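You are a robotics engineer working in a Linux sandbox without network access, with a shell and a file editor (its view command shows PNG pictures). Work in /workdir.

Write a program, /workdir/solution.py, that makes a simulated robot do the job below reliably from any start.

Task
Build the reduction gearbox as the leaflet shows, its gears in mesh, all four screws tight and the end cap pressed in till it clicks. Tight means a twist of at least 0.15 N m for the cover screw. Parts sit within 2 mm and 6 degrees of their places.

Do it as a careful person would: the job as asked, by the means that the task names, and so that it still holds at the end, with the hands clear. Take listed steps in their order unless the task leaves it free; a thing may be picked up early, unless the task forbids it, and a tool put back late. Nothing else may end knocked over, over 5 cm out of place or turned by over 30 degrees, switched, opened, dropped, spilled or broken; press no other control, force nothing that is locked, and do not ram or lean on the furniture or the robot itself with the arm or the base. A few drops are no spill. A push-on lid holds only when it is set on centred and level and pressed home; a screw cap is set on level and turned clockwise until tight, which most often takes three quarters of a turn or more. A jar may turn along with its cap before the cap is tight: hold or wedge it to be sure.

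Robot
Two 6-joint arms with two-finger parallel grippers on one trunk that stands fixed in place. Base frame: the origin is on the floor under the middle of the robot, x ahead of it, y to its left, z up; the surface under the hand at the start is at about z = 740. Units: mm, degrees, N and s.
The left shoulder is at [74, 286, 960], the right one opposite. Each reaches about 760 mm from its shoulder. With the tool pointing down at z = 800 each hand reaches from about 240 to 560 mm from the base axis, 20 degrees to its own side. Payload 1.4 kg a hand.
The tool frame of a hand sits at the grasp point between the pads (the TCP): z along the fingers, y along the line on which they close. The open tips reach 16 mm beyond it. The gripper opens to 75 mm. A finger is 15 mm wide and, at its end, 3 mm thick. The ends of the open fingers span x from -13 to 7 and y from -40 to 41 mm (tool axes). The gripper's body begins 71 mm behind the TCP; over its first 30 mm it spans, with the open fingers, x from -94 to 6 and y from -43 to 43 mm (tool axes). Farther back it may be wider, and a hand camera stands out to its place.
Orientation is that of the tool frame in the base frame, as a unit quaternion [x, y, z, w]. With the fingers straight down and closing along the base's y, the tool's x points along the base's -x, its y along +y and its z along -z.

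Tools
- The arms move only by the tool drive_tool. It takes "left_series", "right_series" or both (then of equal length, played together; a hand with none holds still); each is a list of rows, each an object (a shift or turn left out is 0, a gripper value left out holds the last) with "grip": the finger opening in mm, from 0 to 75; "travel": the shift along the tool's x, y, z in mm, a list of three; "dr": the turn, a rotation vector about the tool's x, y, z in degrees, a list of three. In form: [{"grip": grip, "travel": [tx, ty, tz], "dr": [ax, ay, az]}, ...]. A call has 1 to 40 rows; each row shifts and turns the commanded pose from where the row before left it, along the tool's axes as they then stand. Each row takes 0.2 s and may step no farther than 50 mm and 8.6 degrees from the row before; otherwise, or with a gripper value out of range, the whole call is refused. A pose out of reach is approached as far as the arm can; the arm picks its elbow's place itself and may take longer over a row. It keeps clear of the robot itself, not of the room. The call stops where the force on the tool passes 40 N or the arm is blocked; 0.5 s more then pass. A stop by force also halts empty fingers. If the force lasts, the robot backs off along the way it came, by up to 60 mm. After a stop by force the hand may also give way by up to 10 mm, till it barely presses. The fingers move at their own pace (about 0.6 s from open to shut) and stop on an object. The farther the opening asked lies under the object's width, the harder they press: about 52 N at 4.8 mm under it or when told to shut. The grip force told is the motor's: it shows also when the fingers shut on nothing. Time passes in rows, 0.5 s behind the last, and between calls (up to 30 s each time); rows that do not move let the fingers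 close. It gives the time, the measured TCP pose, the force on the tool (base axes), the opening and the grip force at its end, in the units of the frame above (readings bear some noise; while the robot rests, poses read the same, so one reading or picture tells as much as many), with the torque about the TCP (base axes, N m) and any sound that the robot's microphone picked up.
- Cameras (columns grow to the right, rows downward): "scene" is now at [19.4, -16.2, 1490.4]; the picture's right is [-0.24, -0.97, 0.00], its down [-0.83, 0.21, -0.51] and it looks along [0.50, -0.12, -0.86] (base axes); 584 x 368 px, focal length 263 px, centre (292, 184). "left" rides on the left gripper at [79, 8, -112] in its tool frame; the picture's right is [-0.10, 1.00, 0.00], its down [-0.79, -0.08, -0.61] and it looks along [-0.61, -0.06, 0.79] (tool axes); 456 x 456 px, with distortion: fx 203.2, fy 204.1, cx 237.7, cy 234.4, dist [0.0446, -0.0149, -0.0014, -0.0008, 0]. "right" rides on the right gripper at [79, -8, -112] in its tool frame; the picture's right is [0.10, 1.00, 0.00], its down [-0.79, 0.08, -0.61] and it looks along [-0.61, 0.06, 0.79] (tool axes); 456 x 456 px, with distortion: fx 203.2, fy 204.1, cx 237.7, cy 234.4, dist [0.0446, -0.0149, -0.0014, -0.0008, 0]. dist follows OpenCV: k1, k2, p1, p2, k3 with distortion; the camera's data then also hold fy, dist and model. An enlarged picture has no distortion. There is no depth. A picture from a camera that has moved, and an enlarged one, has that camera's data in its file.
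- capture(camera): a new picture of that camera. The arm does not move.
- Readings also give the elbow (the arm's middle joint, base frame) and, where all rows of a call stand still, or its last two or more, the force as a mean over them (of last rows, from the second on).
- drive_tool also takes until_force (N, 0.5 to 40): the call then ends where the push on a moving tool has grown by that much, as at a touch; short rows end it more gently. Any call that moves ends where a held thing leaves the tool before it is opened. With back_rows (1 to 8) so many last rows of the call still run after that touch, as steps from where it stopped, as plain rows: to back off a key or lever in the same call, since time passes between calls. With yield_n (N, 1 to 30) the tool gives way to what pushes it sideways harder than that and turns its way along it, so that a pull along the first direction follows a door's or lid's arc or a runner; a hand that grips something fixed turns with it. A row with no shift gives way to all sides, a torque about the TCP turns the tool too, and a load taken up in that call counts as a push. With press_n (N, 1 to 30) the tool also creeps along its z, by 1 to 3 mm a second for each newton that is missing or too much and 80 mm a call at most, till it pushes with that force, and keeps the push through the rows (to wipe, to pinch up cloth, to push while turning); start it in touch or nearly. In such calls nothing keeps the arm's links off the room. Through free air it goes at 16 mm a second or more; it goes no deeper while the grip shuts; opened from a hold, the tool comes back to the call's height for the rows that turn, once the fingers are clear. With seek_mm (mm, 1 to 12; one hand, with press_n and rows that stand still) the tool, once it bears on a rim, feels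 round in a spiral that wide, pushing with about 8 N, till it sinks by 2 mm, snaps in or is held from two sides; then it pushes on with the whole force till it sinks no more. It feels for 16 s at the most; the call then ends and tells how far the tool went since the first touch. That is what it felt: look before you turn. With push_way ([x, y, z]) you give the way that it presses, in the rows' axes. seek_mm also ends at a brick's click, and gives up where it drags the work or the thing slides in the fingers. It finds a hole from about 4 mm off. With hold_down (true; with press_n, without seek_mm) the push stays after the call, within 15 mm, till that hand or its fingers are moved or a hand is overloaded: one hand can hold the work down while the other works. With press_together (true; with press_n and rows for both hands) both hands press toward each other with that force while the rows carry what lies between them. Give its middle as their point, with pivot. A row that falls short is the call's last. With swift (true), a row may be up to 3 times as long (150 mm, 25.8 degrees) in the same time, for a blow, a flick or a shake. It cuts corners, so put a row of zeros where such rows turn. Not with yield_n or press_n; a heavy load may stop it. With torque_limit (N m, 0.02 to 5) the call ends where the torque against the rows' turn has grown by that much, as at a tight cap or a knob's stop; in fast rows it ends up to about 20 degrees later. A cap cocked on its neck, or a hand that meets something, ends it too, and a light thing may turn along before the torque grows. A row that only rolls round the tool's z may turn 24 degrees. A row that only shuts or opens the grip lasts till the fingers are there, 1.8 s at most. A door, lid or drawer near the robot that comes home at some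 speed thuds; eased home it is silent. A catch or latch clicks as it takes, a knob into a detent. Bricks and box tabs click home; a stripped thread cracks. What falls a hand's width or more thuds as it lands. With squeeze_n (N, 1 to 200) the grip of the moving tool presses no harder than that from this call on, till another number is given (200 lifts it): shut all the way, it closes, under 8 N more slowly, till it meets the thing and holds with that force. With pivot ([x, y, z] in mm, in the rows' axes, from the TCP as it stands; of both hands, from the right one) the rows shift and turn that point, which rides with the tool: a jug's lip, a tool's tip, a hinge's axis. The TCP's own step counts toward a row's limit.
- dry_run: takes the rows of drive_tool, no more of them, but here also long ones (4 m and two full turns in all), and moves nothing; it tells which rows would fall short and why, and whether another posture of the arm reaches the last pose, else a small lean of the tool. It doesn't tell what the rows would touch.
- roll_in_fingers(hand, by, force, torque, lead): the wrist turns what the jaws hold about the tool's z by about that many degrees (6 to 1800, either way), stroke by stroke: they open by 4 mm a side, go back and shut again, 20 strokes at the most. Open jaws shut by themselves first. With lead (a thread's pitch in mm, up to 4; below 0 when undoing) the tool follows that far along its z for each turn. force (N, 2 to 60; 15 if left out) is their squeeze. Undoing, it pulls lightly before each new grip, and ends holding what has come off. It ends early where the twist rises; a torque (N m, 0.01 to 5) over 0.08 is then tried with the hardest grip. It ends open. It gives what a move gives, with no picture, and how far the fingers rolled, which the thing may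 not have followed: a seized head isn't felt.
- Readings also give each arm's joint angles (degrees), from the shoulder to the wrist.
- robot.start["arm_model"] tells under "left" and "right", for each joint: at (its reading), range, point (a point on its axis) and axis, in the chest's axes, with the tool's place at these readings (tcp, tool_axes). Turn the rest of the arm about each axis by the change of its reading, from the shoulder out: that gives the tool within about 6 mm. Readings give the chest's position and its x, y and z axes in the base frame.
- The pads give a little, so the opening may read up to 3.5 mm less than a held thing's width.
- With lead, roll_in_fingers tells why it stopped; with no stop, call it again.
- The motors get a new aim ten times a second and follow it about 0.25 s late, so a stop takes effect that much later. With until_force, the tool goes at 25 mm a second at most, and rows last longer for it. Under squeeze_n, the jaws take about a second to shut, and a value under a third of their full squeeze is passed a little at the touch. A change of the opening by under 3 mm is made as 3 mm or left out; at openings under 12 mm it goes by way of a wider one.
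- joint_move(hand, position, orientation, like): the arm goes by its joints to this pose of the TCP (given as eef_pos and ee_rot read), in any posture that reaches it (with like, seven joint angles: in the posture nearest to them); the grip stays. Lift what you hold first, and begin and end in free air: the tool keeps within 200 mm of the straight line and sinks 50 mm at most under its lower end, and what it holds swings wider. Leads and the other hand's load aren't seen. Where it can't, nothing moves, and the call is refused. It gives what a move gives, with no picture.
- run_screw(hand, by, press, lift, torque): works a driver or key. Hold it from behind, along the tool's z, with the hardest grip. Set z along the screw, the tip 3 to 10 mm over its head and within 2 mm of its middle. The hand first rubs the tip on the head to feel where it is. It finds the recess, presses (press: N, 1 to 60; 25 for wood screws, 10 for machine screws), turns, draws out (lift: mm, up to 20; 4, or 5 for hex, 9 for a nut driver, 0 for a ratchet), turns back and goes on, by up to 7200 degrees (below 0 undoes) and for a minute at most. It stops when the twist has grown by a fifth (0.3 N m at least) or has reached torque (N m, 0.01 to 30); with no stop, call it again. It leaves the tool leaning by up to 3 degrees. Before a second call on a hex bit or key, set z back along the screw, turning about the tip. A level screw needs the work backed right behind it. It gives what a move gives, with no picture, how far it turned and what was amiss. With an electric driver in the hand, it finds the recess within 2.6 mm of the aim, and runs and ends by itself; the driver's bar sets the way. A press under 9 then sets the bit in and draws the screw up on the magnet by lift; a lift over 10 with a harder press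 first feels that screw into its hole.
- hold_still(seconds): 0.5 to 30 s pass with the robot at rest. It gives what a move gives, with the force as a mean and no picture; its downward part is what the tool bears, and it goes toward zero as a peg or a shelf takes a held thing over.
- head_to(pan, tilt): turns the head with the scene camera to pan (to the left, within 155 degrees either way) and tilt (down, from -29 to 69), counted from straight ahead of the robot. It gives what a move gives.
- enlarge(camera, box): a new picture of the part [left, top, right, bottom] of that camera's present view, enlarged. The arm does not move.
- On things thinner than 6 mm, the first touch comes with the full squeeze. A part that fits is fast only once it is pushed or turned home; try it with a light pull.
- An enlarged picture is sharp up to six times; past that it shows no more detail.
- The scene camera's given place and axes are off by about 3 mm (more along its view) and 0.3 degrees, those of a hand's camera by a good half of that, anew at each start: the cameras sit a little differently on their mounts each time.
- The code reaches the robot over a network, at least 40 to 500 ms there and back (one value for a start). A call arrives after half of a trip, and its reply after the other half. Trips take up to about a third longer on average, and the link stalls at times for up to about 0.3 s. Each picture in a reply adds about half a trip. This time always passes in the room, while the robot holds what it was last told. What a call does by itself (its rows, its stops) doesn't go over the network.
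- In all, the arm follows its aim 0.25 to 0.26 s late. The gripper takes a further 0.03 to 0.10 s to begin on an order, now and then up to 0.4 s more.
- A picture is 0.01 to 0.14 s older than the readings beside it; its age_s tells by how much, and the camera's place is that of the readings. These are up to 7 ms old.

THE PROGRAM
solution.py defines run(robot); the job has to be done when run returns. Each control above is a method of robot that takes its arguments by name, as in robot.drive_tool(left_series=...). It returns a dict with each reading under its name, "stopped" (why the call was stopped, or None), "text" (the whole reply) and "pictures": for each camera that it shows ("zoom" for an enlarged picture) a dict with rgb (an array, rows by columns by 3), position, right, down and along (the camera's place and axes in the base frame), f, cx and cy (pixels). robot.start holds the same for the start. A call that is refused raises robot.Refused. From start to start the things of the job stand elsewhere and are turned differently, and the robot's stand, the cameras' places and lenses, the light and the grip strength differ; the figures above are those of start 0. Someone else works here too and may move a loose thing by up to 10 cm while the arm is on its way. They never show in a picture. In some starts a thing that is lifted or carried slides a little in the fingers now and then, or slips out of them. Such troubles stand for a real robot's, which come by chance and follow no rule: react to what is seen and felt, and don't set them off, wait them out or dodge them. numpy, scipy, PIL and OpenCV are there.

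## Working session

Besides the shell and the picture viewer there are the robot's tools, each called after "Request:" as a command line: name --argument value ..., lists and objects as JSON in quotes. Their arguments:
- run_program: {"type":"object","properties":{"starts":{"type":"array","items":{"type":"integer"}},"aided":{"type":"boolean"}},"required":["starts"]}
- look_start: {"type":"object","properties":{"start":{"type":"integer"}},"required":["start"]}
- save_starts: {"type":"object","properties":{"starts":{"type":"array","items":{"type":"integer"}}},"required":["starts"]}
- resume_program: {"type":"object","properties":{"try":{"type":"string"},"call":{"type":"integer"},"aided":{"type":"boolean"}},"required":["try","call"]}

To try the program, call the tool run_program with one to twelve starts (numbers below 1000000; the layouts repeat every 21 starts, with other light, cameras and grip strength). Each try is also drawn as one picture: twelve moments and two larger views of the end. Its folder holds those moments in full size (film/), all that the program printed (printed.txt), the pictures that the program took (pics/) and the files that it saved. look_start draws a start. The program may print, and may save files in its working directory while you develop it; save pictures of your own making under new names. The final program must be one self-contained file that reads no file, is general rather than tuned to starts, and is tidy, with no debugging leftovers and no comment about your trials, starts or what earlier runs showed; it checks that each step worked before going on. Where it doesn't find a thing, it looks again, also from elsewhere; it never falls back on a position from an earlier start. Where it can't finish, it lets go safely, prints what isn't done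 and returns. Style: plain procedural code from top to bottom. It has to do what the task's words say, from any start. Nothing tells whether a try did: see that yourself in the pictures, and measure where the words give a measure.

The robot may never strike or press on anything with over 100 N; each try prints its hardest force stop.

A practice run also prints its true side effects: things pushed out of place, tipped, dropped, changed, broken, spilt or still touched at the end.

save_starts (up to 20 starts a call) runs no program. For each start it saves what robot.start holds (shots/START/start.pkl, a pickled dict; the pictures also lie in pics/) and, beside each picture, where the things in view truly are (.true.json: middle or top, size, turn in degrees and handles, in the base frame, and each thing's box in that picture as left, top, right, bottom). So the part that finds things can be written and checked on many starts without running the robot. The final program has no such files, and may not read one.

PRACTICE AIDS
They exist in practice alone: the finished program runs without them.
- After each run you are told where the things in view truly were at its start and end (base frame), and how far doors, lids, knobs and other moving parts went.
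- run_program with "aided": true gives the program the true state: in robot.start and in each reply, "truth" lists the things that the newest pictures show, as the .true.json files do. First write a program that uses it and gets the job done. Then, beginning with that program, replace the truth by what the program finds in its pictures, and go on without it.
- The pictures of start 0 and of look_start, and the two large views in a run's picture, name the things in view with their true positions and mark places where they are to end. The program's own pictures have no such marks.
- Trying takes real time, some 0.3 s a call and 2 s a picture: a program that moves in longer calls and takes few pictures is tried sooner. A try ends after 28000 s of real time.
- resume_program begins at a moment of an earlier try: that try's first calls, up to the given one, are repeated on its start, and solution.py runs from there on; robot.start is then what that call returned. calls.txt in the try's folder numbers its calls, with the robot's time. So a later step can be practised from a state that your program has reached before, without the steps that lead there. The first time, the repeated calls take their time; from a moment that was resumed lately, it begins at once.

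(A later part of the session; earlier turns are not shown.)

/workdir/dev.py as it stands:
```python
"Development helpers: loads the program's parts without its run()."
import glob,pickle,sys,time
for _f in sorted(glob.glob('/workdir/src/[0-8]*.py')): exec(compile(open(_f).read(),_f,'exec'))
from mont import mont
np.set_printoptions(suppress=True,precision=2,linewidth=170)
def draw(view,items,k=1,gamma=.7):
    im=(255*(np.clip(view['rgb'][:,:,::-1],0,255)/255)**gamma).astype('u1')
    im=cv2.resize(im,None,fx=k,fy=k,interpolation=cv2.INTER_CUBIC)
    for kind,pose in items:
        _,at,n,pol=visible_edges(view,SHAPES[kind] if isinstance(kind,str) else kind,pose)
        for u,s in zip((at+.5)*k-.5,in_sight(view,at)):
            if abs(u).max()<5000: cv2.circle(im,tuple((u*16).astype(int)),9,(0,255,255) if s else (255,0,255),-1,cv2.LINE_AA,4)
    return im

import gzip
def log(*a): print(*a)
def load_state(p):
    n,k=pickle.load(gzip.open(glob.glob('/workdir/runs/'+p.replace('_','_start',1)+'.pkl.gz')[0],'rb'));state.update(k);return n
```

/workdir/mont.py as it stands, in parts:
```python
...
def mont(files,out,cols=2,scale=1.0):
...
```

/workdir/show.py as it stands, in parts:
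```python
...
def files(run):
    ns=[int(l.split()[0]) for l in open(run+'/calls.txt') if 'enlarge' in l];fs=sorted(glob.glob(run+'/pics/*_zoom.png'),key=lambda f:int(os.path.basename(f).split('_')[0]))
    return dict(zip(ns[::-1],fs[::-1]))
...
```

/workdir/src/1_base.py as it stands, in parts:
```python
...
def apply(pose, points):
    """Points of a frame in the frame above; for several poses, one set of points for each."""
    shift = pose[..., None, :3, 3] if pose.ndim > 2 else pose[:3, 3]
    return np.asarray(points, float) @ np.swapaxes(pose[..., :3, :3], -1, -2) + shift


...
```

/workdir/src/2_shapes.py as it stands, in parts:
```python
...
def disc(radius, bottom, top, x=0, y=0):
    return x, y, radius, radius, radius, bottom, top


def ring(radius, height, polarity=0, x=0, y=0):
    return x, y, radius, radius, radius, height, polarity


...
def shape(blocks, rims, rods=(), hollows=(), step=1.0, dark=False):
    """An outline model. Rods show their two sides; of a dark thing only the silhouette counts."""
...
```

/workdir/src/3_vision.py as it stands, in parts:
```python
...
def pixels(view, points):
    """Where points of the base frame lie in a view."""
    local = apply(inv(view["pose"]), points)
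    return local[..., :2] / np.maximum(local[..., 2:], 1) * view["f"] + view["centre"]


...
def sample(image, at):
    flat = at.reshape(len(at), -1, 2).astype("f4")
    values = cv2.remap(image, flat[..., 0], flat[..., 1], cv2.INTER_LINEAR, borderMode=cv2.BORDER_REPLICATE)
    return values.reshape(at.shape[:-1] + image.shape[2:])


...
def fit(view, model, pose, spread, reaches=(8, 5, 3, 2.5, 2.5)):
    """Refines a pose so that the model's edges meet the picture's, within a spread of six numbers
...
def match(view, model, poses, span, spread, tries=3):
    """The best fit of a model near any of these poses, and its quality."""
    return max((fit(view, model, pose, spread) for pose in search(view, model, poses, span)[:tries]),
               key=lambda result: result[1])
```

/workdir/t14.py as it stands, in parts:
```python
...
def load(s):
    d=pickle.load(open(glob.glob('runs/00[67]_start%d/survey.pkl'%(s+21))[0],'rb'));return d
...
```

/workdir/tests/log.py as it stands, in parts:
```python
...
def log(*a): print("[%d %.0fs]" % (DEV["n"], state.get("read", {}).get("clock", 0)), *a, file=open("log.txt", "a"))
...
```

View /workdir/v/a.png

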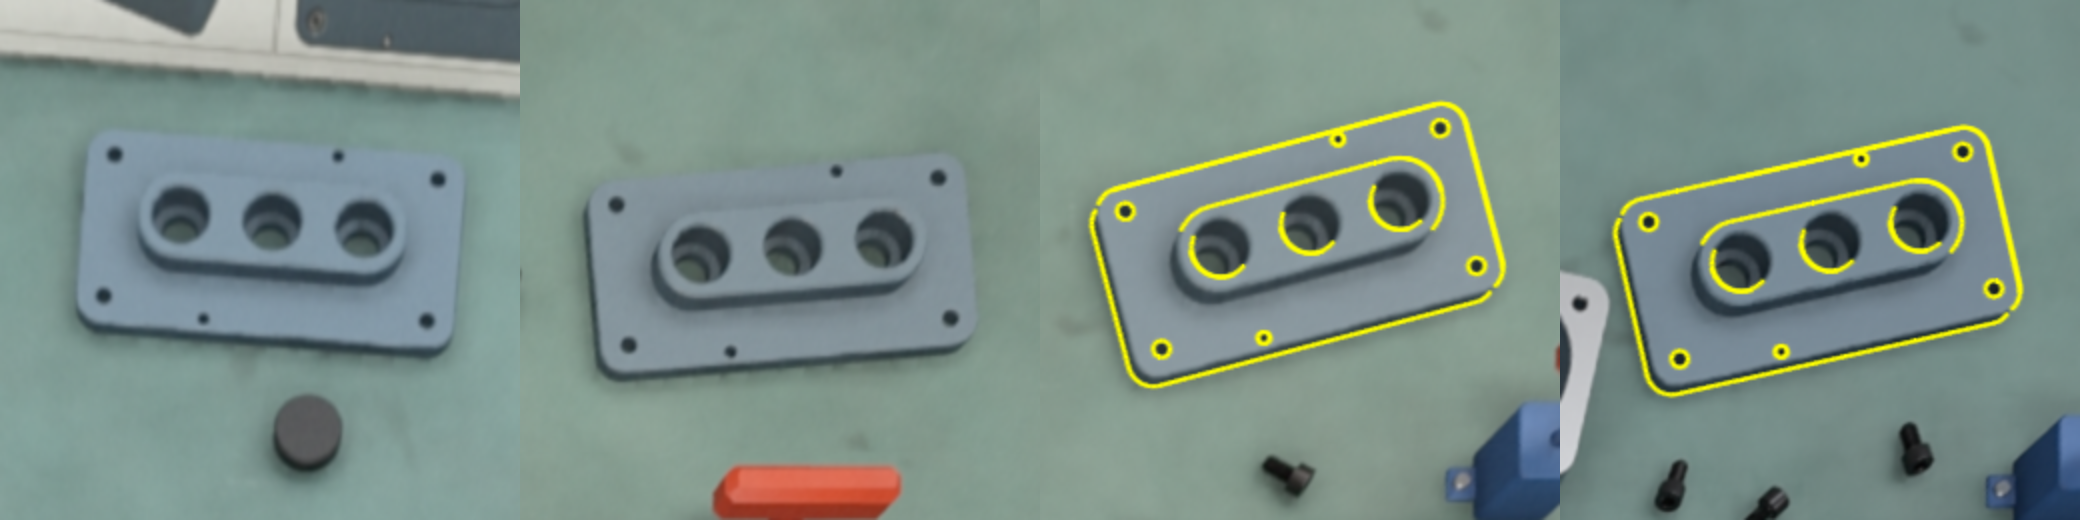

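```bash
cd /workdir; sed -n 12,75p runs/030_start56/log.txt | cut -c1-200; echo; sed -n 32,76p runs/030_start60/log.txt | cut -c1-200
```

```text
[30 78s] ==== STEP 1 bearing
[30 78s]  plan bearing [485.  81. 740.] lean 0 left cost 0.70 final w 28 gap 6 tilts 20 20 0.1s
[30 78s]  PICK bearing left
[33 103s]    look l bearing q 0.76 [ 0.6  2.5 -0.3  0.  -0.3 -0. ]
[35 105s]    look l bearing q 0.85 [-1.1  0.9  0.7  0.1  0.4  0. ]
[37 108s]    look l bearing q 0.86 [-0.2  0.1  0.1  0.   0.  -0. ]
[39 112s]   picked 26.6 50.0 [ 0.7 -0.4  1.7 -0.2 -0.1 -0.1]
[41 114s]    look l bearing q 0.91 [ 1.2 -1.  -0.8 -0.6 -0.6 -0. ]
[42 114s]    look l gearbox q 0.83 [ 0.4 -0.9  0.3 -0.3  0.3  0.2]
[43 114s]    look l gearbox q 0.84 [-0.3 -0.3  0.4 -0.3  0.3 -0. ]
[43 114s]   aligned 62 [ 0.34 -2.51 59.78] lean 0.1
[44 114s]    look l gearbox q 0.84 [-0.3 -0.2  0.4 -0.3  0.3 -0. ]
[46 120s]    look l gearbox q 0.88 [ 0.   0.8 -0.  -0.3  0.5 -0.1]
[48 122s]    look l gearbox q 0.91 [-0.9 -0.2  0.1 -0.3  0.5 -0.1]
[50 124s]    look l gearbox q 0.88 [-0.2 -0.3  0.2 -0.3  0.4  0.1]
[50 124s]   aligned 10 [0.36 0.13 9.82] lean 0.1
[51 127s]   sink 4 ok [-0.28 -1.09  5.53] lean 0.1 [-0.1, 0.0, 1.8]
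[54 131s]    look l gearbox q 0.91 [-0.9 -0.9  0.6 -0.3  0.3  0.2]
[55 131s]    look l bearing q 0.99 [-0.9  1.9 -5.4  0.3  0.8 -0. ]
[55 131s]   INSPECT bearing [-44.29   0.73   7.23] lean 0.4
[55 131s] ==== STEP 2 bearing
[55 131s]  plan bearing [487.  30. 740.] lean 0 left cost 0.42 final w 28 gap 6 tilts 20 20 0.2s
[55 131s]  PICK bearing left
[57 135s]    look l bearing q 0.81 [ 1.8  0.7 -1.3 -0.1  0.2  0. ]
[59 138s]    look l bearing q 0.91 [-1.4  2.   1.3 -0.1 -0.  -0. ]
[61 140s]    look l bearing q 0.90 [ 0.2 -0.3  1.2 -0.1 -0.1  0. ]
[65 147s] TROUBLE the fingers have missed the bearing < ['pick', 'fetch', 'install', 'persist', 'run', 'run']
[72 153s]  SURVEY 10s yaw 92.7 hou[380 102] bea[462 271] bea[546 156] bea[602 147] bea[377 331] bea[487  33] clu[683 435] out[416 503] cap[563 -63] pin[652 209] scr[ 337 -135]L76 scr[354 -79]L77 scr[4
[72 153s]  plan bearing [487.  33. 740.] lean 0 left cost 0.46 final w 28 gap 6 tilts 20 20 0.2s
[72 153s]  PICK bearing left
[74 175s]    look l bearing q 0.99 [ 0.9  1.1 -0.  -0.3 -0.1  0. ]
[76 178s]    look l bearing q 1.00 [-0.6 -0.3  0.2 -0.1 -0.1  0. ]
[78 181s]   picked 26.6 50.4 [-0.7  0.4 -0.6 -0.1 -0.1  0. ]
[80 185s]    look l bearing q 0.93 [ 0.1  0.6 -0.7 -0.1  0.  -0. ]
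[81 185s]    look l gearbox q 0.85 [ 0.4 -0.3 -0.1 -0.3  0.4 -0.2]
[82 185s]    look l gearbox q 0.87 [-0.3 -0.3 -0.1 -0.4  0.4 -0.1]
[82 185s]   aligned 62 [-0.39  0.79 61.37] lean 0.4
[83 185s]    look l gearbox q 0.87 [-0.3 -0.4 -0.1 -0.4  0.4  0. ]
[85 190s]    look l gearbox q 0.83 [-0.8 -0.4  1.  -0.1  0.4  0. ]
[85 190s]   aligned 10 [-0.13  0.62  7.89] lean 0.1
[86 193s]   sink 4 ok [0.28 0.52 4.29] lean 0.2 [-3.2, 2.2, 3.5]
[89 196s]    look l gearbox q 0.87 [ 0.6 -0.5  0.1 -0.5  0.4 -0. ]
[90 196s]    look l bearing q 0.80 [-0.3  0.2 -5.   0.5  0.   0. ]
[90 196s]   INSPECT bearing [0.21 0.45 6.93] lean 0.1
[90 196s] ==== STEP 3 bearing
[90 196s]  plan bearing [546. 156. 740.] lean 0 left cost 0.70 final w 28 gap 6 tilts 20 20 0.2s
[90 196s]  PICK bearing left
[92 202s]    look l bearing q 0.76 [ 1.9  1.7 -2.6  0.1 -0.1 -0. ]
[94 204s]    look l bearing q 0.88 [-1.9  0.8  1.8 -0.  -0.1 -0. ]
[96 208s]   picked 26.6 50.4 [-1.4 -0.4 -0.2 -0.   0.1 -0.1]
[98 210s]    look l bearing q 0.90 [ 0.2 -0.4 -0.2  0.1 -0.3  0. ]
[99 210s]    look l gearbox q 0.86 [-0.1 -0.1 -0.3  0.2  0.4  0. ]
[100 210s]    look l gearbox q 0.85 [-0.2  0.3 -0.1  0.3  0.3  0. ]
[100 210s]   aligned 62 [-1.17 -0.77 59.91] lean 0.7
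[101 210s]    look l gearbox q 0.84 [-0.3  0.2 -0.2  0.3  0.3 -0. ]
[103 216s]    look l gearbox q 0.78 [ 0.7  0.7 -0.5 -0.3  0.2  0.2]
[105 219s]    look l gearbox q 0.77 [-0.7  0.1 -0.4 -0.   0.4  0.1]
[105 219s]   aligned 10 [0.16 0.2  9.28] lean 0.2
[106 221s]   sink 4 ok [-0.41 -0.02  4.41] lean 0.3 [-1.7, 1.0, 0.7]
[109 225s]    look l gearbox q 0.82 [-0.4 -0.9 -0.   0.4  0.2 -0.3]
[110 225s]    look l bearing q 0.97 [-0.4  0.5 -2.9  0.2 -0.2 -0. ]
[110 225s]   INSPECT bearing [45.4   0.65  7.35] lean 0.4
[110 225s] ==== STEP 4 output
[110 225s]  plan output [416. 503. 740.] lean 0 left cost 0.00 final w 11.6 gap 6 tilts -0 0 0.5s

[55 118s] ==== STEP 2 bearing
[55 118s]  plan bearing [477. 213. 740.] lean 0 left cost 0.40 final w 28 gap 6 tilts 10 10 0.3s
[55 118s]  PICK bearing left
[57 123s]    look l bearing q 0.77 [-2.1 -1.1 -0.9  0.  -0.1  0. ]
[59 125s]    look l bearing q 0.82 [ 1.  -1.1 -2.7  0.1  0.2 -0. ]
[61 127s]    look l bearing q 0.80 [ 0.5  0.5  0.2 -0.   0.  -0. ]
[63 130s]   picked 26.7 60.1 [-0.4 -0.  -0.9 -0.1 -0.3  0.1]
[65 133s]    look l bearing q 0.90 [-1.7  0.5  2.6  0.   0.1  0. ]
[66 133s]    look l gearbox q 0.75 [-0.3 -1.6  0.4  0.1  0.1  0.2]
[67 133s]    look l gearbox q 0.71 [-0.1  0.1  0.3  0.1  0.1  0. ]
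[67 133s]   aligned 62 [-1.49 -0.49 62.26] lean 0.0
[68 133s]    look l gearbox q 0.72 [-0.   0.1  0.3  0.1  0.   0. ]
[70 138s]    look l gearbox q 0.73 [ 0.2 -0.1  0.4  0.1 -0.2  0.1]
[72 139s]    look l gearbox q 0.70 [0.8 0.1 0.5 0.9 0.  0. ]
[74 141s]    look l gearbox q 0.74 [-0.8  0.8  0.8 -0.1 -0.3  0. ]
[76 143s]    look l gearbox q 0.77 [ 0.2  1.9  0.6 -0.  -0.2 -0.3]
[76 143s]   aligned 10 [-0.12  1.73  9.49] lean 0.3
[77 146s]   sink 4 BLOCKED [0.56 0.21 6.49] lean 0.3 [-1.9, 1.4, 2.2]
[79 147s]    look l bearing q 0.85 [-0.4  0.1  0.4 -0.   0.2 -0. ]
[80 147s]    look l gearbox q 0.76 [-0.7 -0.2  1.6 -0.1 -0.   0. ]
[82 149s]    look l gearbox q 0.76 [ 1.  -0.9  1.   0.4  0.   0.1]
[84 151s]    look l gearbox q 0.72 [-0.2 -0.9  1.  -0.1 -0.2  0.2]
[86 153s]    look l gearbox q 0.74 [ 0.  -0.1  0.7 -0.1 -0.2 -0. ]
[86 153s]   aligned 10 [-0.4   0.29 10.39] lean 0.4
[87 155s]   sink 4 BLOCKED [0.95 0.31 7.26] lean 0.1 [1.0, -0.9, 4.8]
[89 156s]    look l bearing q 0.86 [ 0.   0.  -0.   0.  -0.1  0. ]
[90 156s]    look l gearbox q 0.75 [ 0.2  1.8  1.  -0.1 -0.3 -0.3]
[92 159s]    look l gearbox q 0.75 [ 0.4  0.4  0.6  0.  -0.3 -0. ]
[94 160s]    look l gearbox q 0.73 [ 0.9 -0.5  0.7  0.8  0.2  0.1]
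[96 162s]    look l gearbox q 0.74 [-1.1  0.8  1.3 -0.1 -0.1 -0.1]
[98 164s]    look l gearbox q 0.74 [ 0.4  0.2  0.7 -0.  -0.2  0.1]
[98 164s]   aligned 10 [ 1.27 -1.39 11.5 ] lean 0.7
[99 166s]   sink 4 BLOCKED [ 0.38 -0.27  7.13] lean 0.2 [-2.3, 3.6, 4.6]
[101 167s]    look l bearing q 0.87 [-0.   0.   0.1 -0.1  0.  -0. ]
[102 167s]    look l gearbox q 0.73 [ 0.3 -0.2  0.9 -0.1 -0.2 -0.1]
[104 170s]    look l gearbox q 0.74 [ 0.1 -0.4  0.9 -0.  -0.3  0. ]
[106 172s]    look l gearbox q 0.74 [ 0.2 -0.6  0.6 -0.1 -0.3  0.1]
[108 173s]    look l gearbox q 0.52 [ 1.9  1.  -0.2  0.6 -0.7 -0.5]
[110 175s]    look l gearbox q 0.72 [-0.1 -1.9  0.9 -0.6  0.2  0.6]
[110 175s]   aligned 10 [-0.11 -1.73  8.85] lean 1.7
[111 177s]   sink 4 ok [-0.19 -1.57  5.85] lean 0.7 [2.8, -3.6, 4.3]
[114 181s]    look l gearbox q 0.81 [-0.3  0.4  1.2 -0.   0.4 -0.2]
[115 181s]    look l bearing q 1.00 [ 0.9  0.9 -6.1  0.1  0.6  0. ]
[115 181s]   INSPECT bearing [0.37 0.1  7.28] lean 0.8
[115 181s] ==== STEP 3 bearing
```

```bash
cd /workdir; sed -n 60,66p runs/030_start56/calls.txt | cut -c1-250; python show.py 030_56 57 59 61 030_60 61 65 76 79 86 98 108 110 115 c4
```

```text
60 140.0 s drive_tool
61 140.5 s enlarge
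62 142.4 s drive_tool
63 143.8 s drive_tool
64 145.2 s drive_tool
65 146.8 s drive_tool
66 153.3 s drive_tool
```

View /workdir/v/a.png

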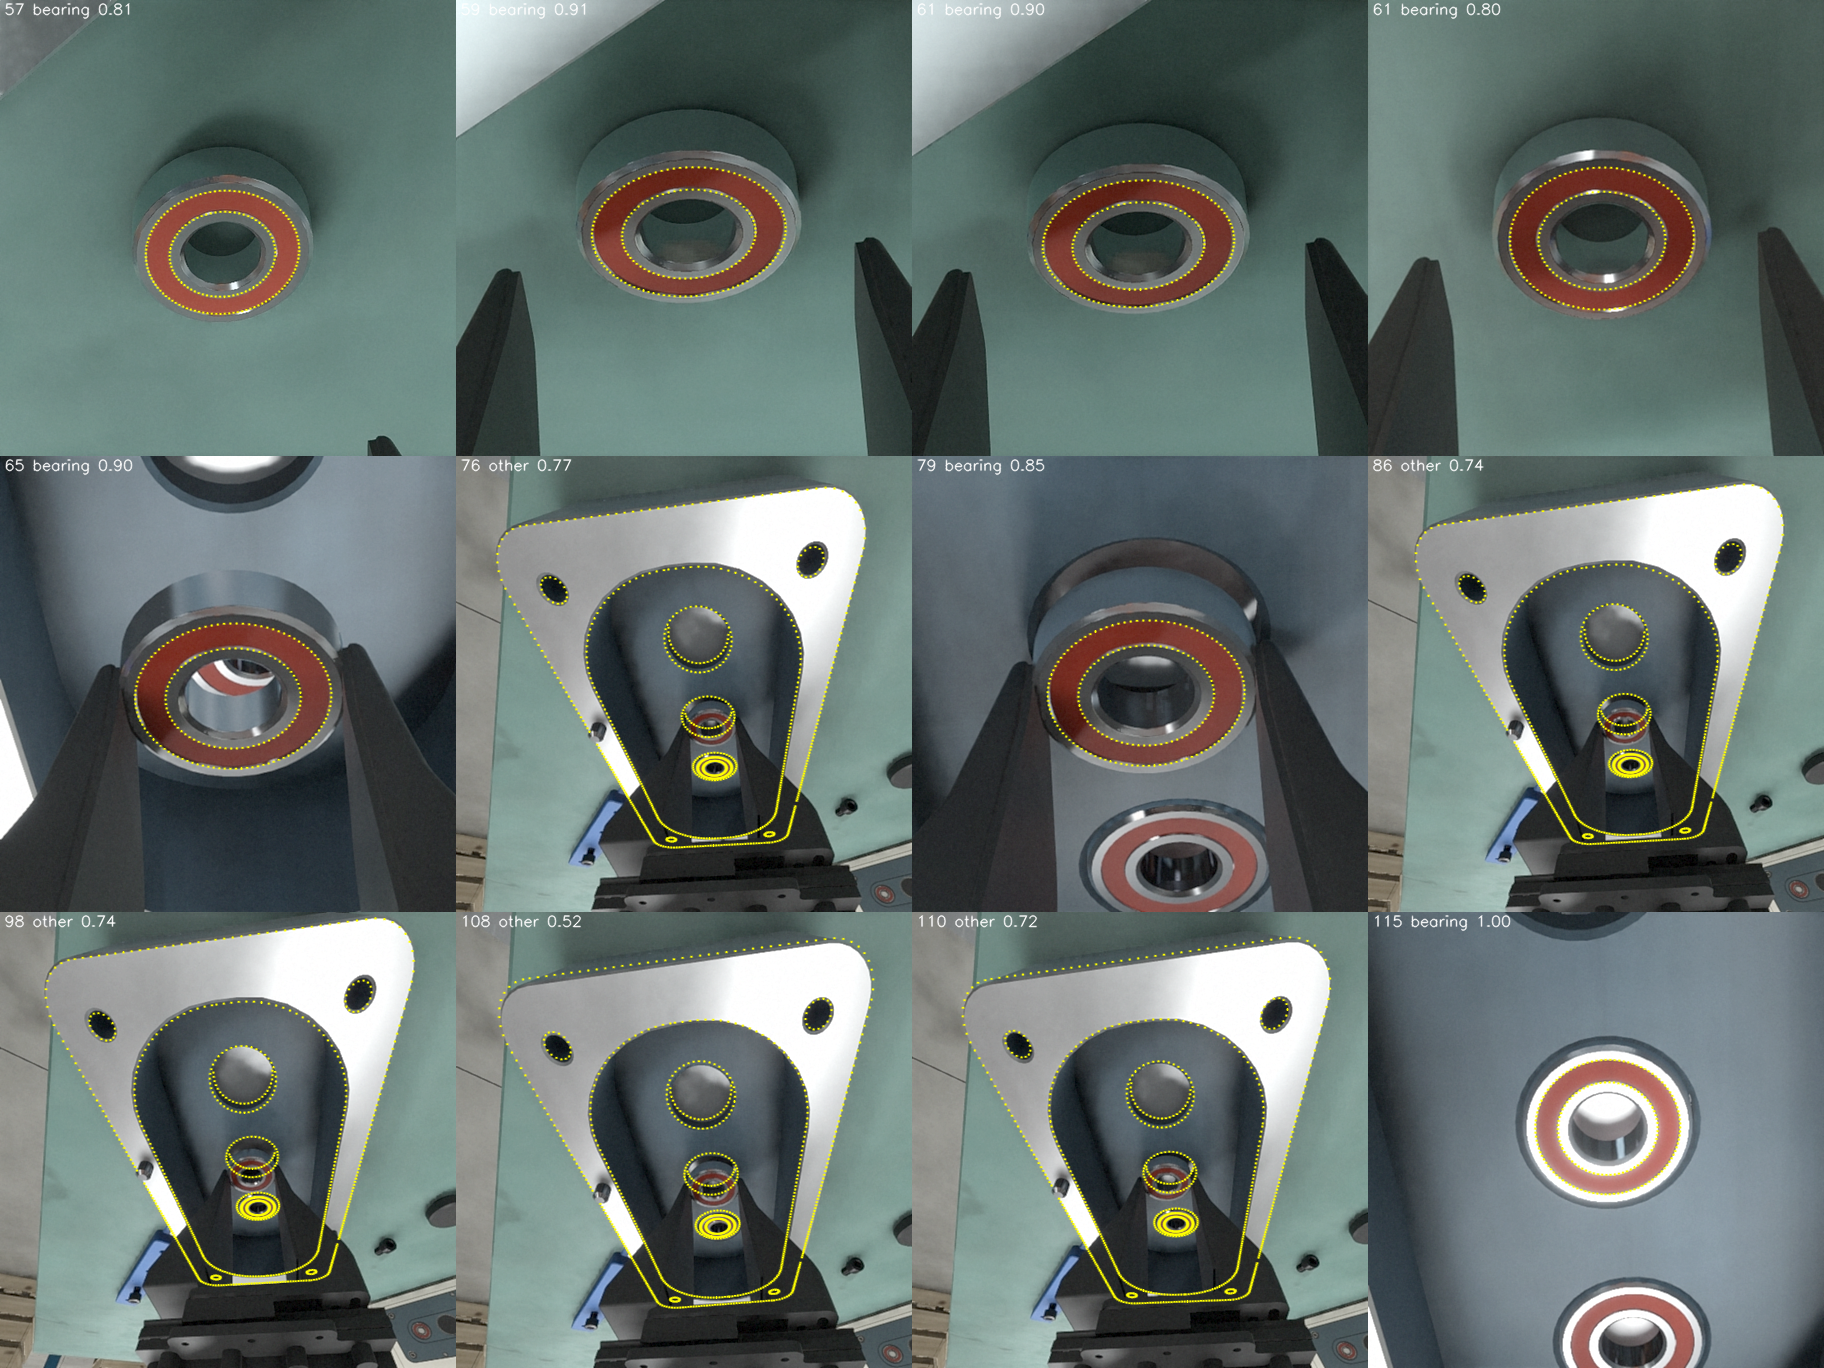

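```bash
cd /workdir; cat > t26.py <<'E'
from show import *
ims=[]
for run,n in (('030_start60',61),('030_start60',65),('030_start60',115),('030_start42',348),('030_start49',491),('030_start56',61)):
    run='runs/'+run;F=pickle.load(open(run+'/fits.pkl','rb'));x=max([x for x in F if x[0]==n],key=lambda x:x[6])
    rgb=cv2.imread(files(run)[n]).astype('f4');view=dict(pose=x[2],f=x[3],centre=x[4])
    a,r=np.meshgrid(np.radians(np.arange(0,360,.6)),np.arange(5,15.5,.04))
    P=np.stack([r*np.cos(a),r*np.sin(a),8+0*r],-1);im=sample(rgb,pixels(view,apply(x[5],P)))
    im=(255*(im/255)**.7).astype('u1')
    for q in (8.2,11.88,14,6): im[int((q-5)/.04),::8]=(0,255,255)
    ims.append(im)
mont(ims,'v/a.png',3,1)
E
python t26.py
```

```text
(no output)
```

View /workdir/v/a.png

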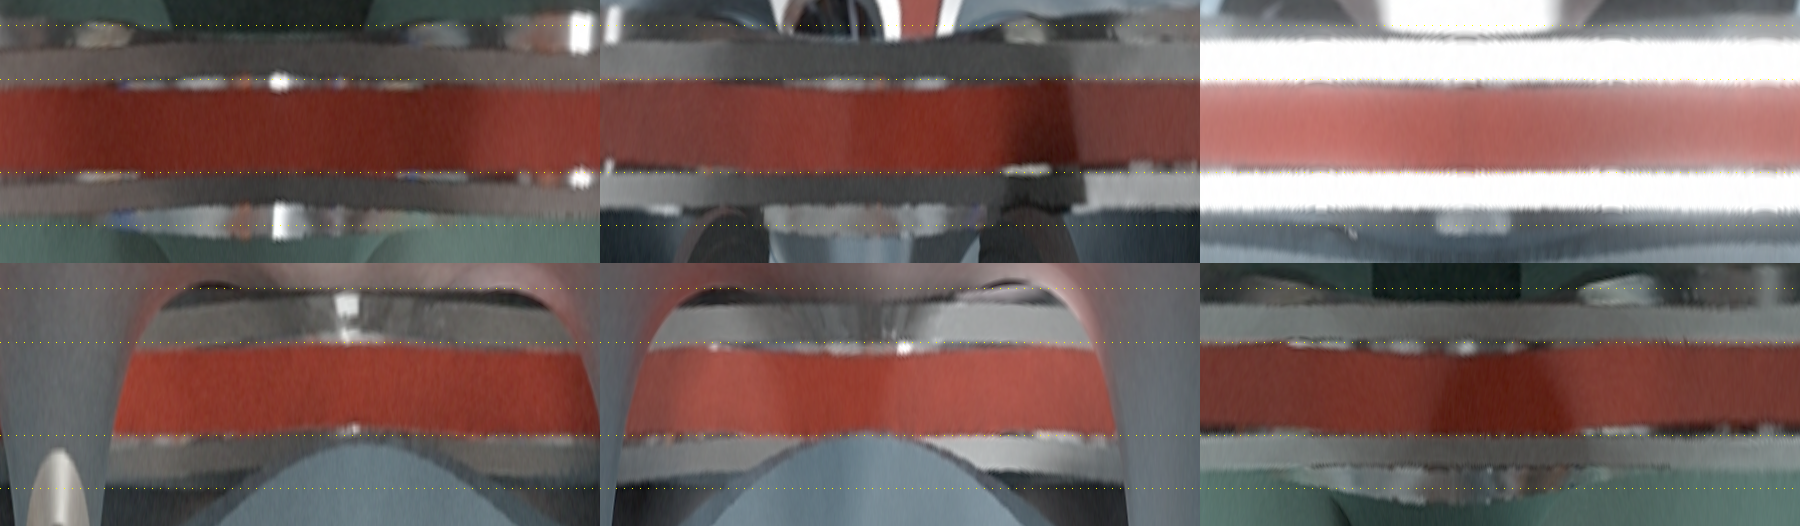

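```bash
cd /workdir; cat > t27.py <<'E'
from show import *
import re
def redden(rgb):
    r=np.clip(2*rgb[...,0]-rgb[...,1]-rgb[...,2],0,None);return np.repeat(r[...,None],3,2)
for (ri,ro,zz) in ((8.45,11.85,7.85),(8.5,11.8,7.8)):
  M=shape([disc(14, 1, 6.9), disc(13, 0, zz)], [ring(ri, zz,-1), ring(ro, zz,1)], step=0.7)
  out={'floor':[],'top':[],'pick':[],'hand':[]}
  for s in (42,49,56,60):
    run='runs/030_start%d'%s;F=pickle.load(open(run+'/fits.pkl','rb'));fl=files(run);L=open(run+'/log.txt').read().split('\n')
    for i,l in enumerate(L):
        m=re.match(r'\[(\d+) .*look [lr] bearing q (\S+) \[',l)
        if not m or float(m[2])<.5: continue
        n=int(m[1]);x=max([x for x in F if x[0]==n],key=lambda x:x[6]);free=[y[8] for y in F if y[0]==n][0]
        rgb=cv2.GaussianBlur(cv2.imread(fl[n])[:,:,::-1].astype('f4'),(0,0),.7)
        view=dict(rgb=redden(rgb),pose=x[2],f=x[3],centre=x[4],free=np.unpackbits(free)[:456*456].reshape(456,456).astype('f4'))
        p,q=fit(view,M,x[5],(2,2,4,.5,.5,.01));dz=(p-x[5])[2,3]
        if 'INSPECT' in L[i+1]:
            z=float(re.findall(r'[-\d.]+',L[i+1].split('bearing')[1])[2]);out['floor' if z<20 else 'top'].append((z,z+dz,q))
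        elif x[5][2,3]<750: out['pick'].append((x[5][2,3]-740,p[2,3]-740,q))
        else:
            z=[float(v) for v in re.findall(r'[-\d.]+',l.split('[')[2])][2]
            out['hand'].append((z,z+dz,q))
  print(ri,ro,zz)
  for k,v in out.items():
    v=np.array(v);print(k,len(v),'old %.2f+-%.2f new %.2f+-%.2f q %.2f min %.2f'%(v[:,0].mean(),v[:,0].std(),v[:,1].mean(),v[:,1].std(),v[:,2].mean(),v[:,2].min()))
    if k in('floor','top'): print('  ',v[:,1].round(1))
E
python t27.py
```

```text
8.45 11.85 7.85
floor 13 old 6.96+-0.82 new 5.49+-0.40 q 1.00 min 0.99
   [5.4 5.3 4.7 6.1 6.2 5.6 5.7 5.1 5.4 5.4 5.2 5.4 5.9]
top 7 old 53.65+-0.65 new 53.53+-0.43 q 0.78 min 0.74
   [53.3 53.3 53.1 53.7 53.3 53.6 54.5]
pick 45 old -1.24+-1.31 new -2.02+-1.13 q 0.99 min 0.95
hand 22 old 0.24+-0.77 new -0.71+-0.94 q 0.94 min 0.88
8.5 11.8 7.8
floor 13 old 6.96+-0.82 new 5.96+-0.47 q 0.99 min 0.98
   [6.  5.6 5.1 6.6 6.7 6.1 6.3 5.6 5.7 5.9 5.5 5.7 6.7]
top 7 old 53.65+-0.65 new 53.78+-0.62 q 0.76 min 0.74
   [53.7 53.6 53.4 54.1 52.8 54.  54.9]
pick 45 old -1.24+-1.31 new -1.81+-1.17 q 0.98 min 0.93
hand 22 old 0.24+-0.77 new -0.60+-1.03 q 0.89 min 0.82
```

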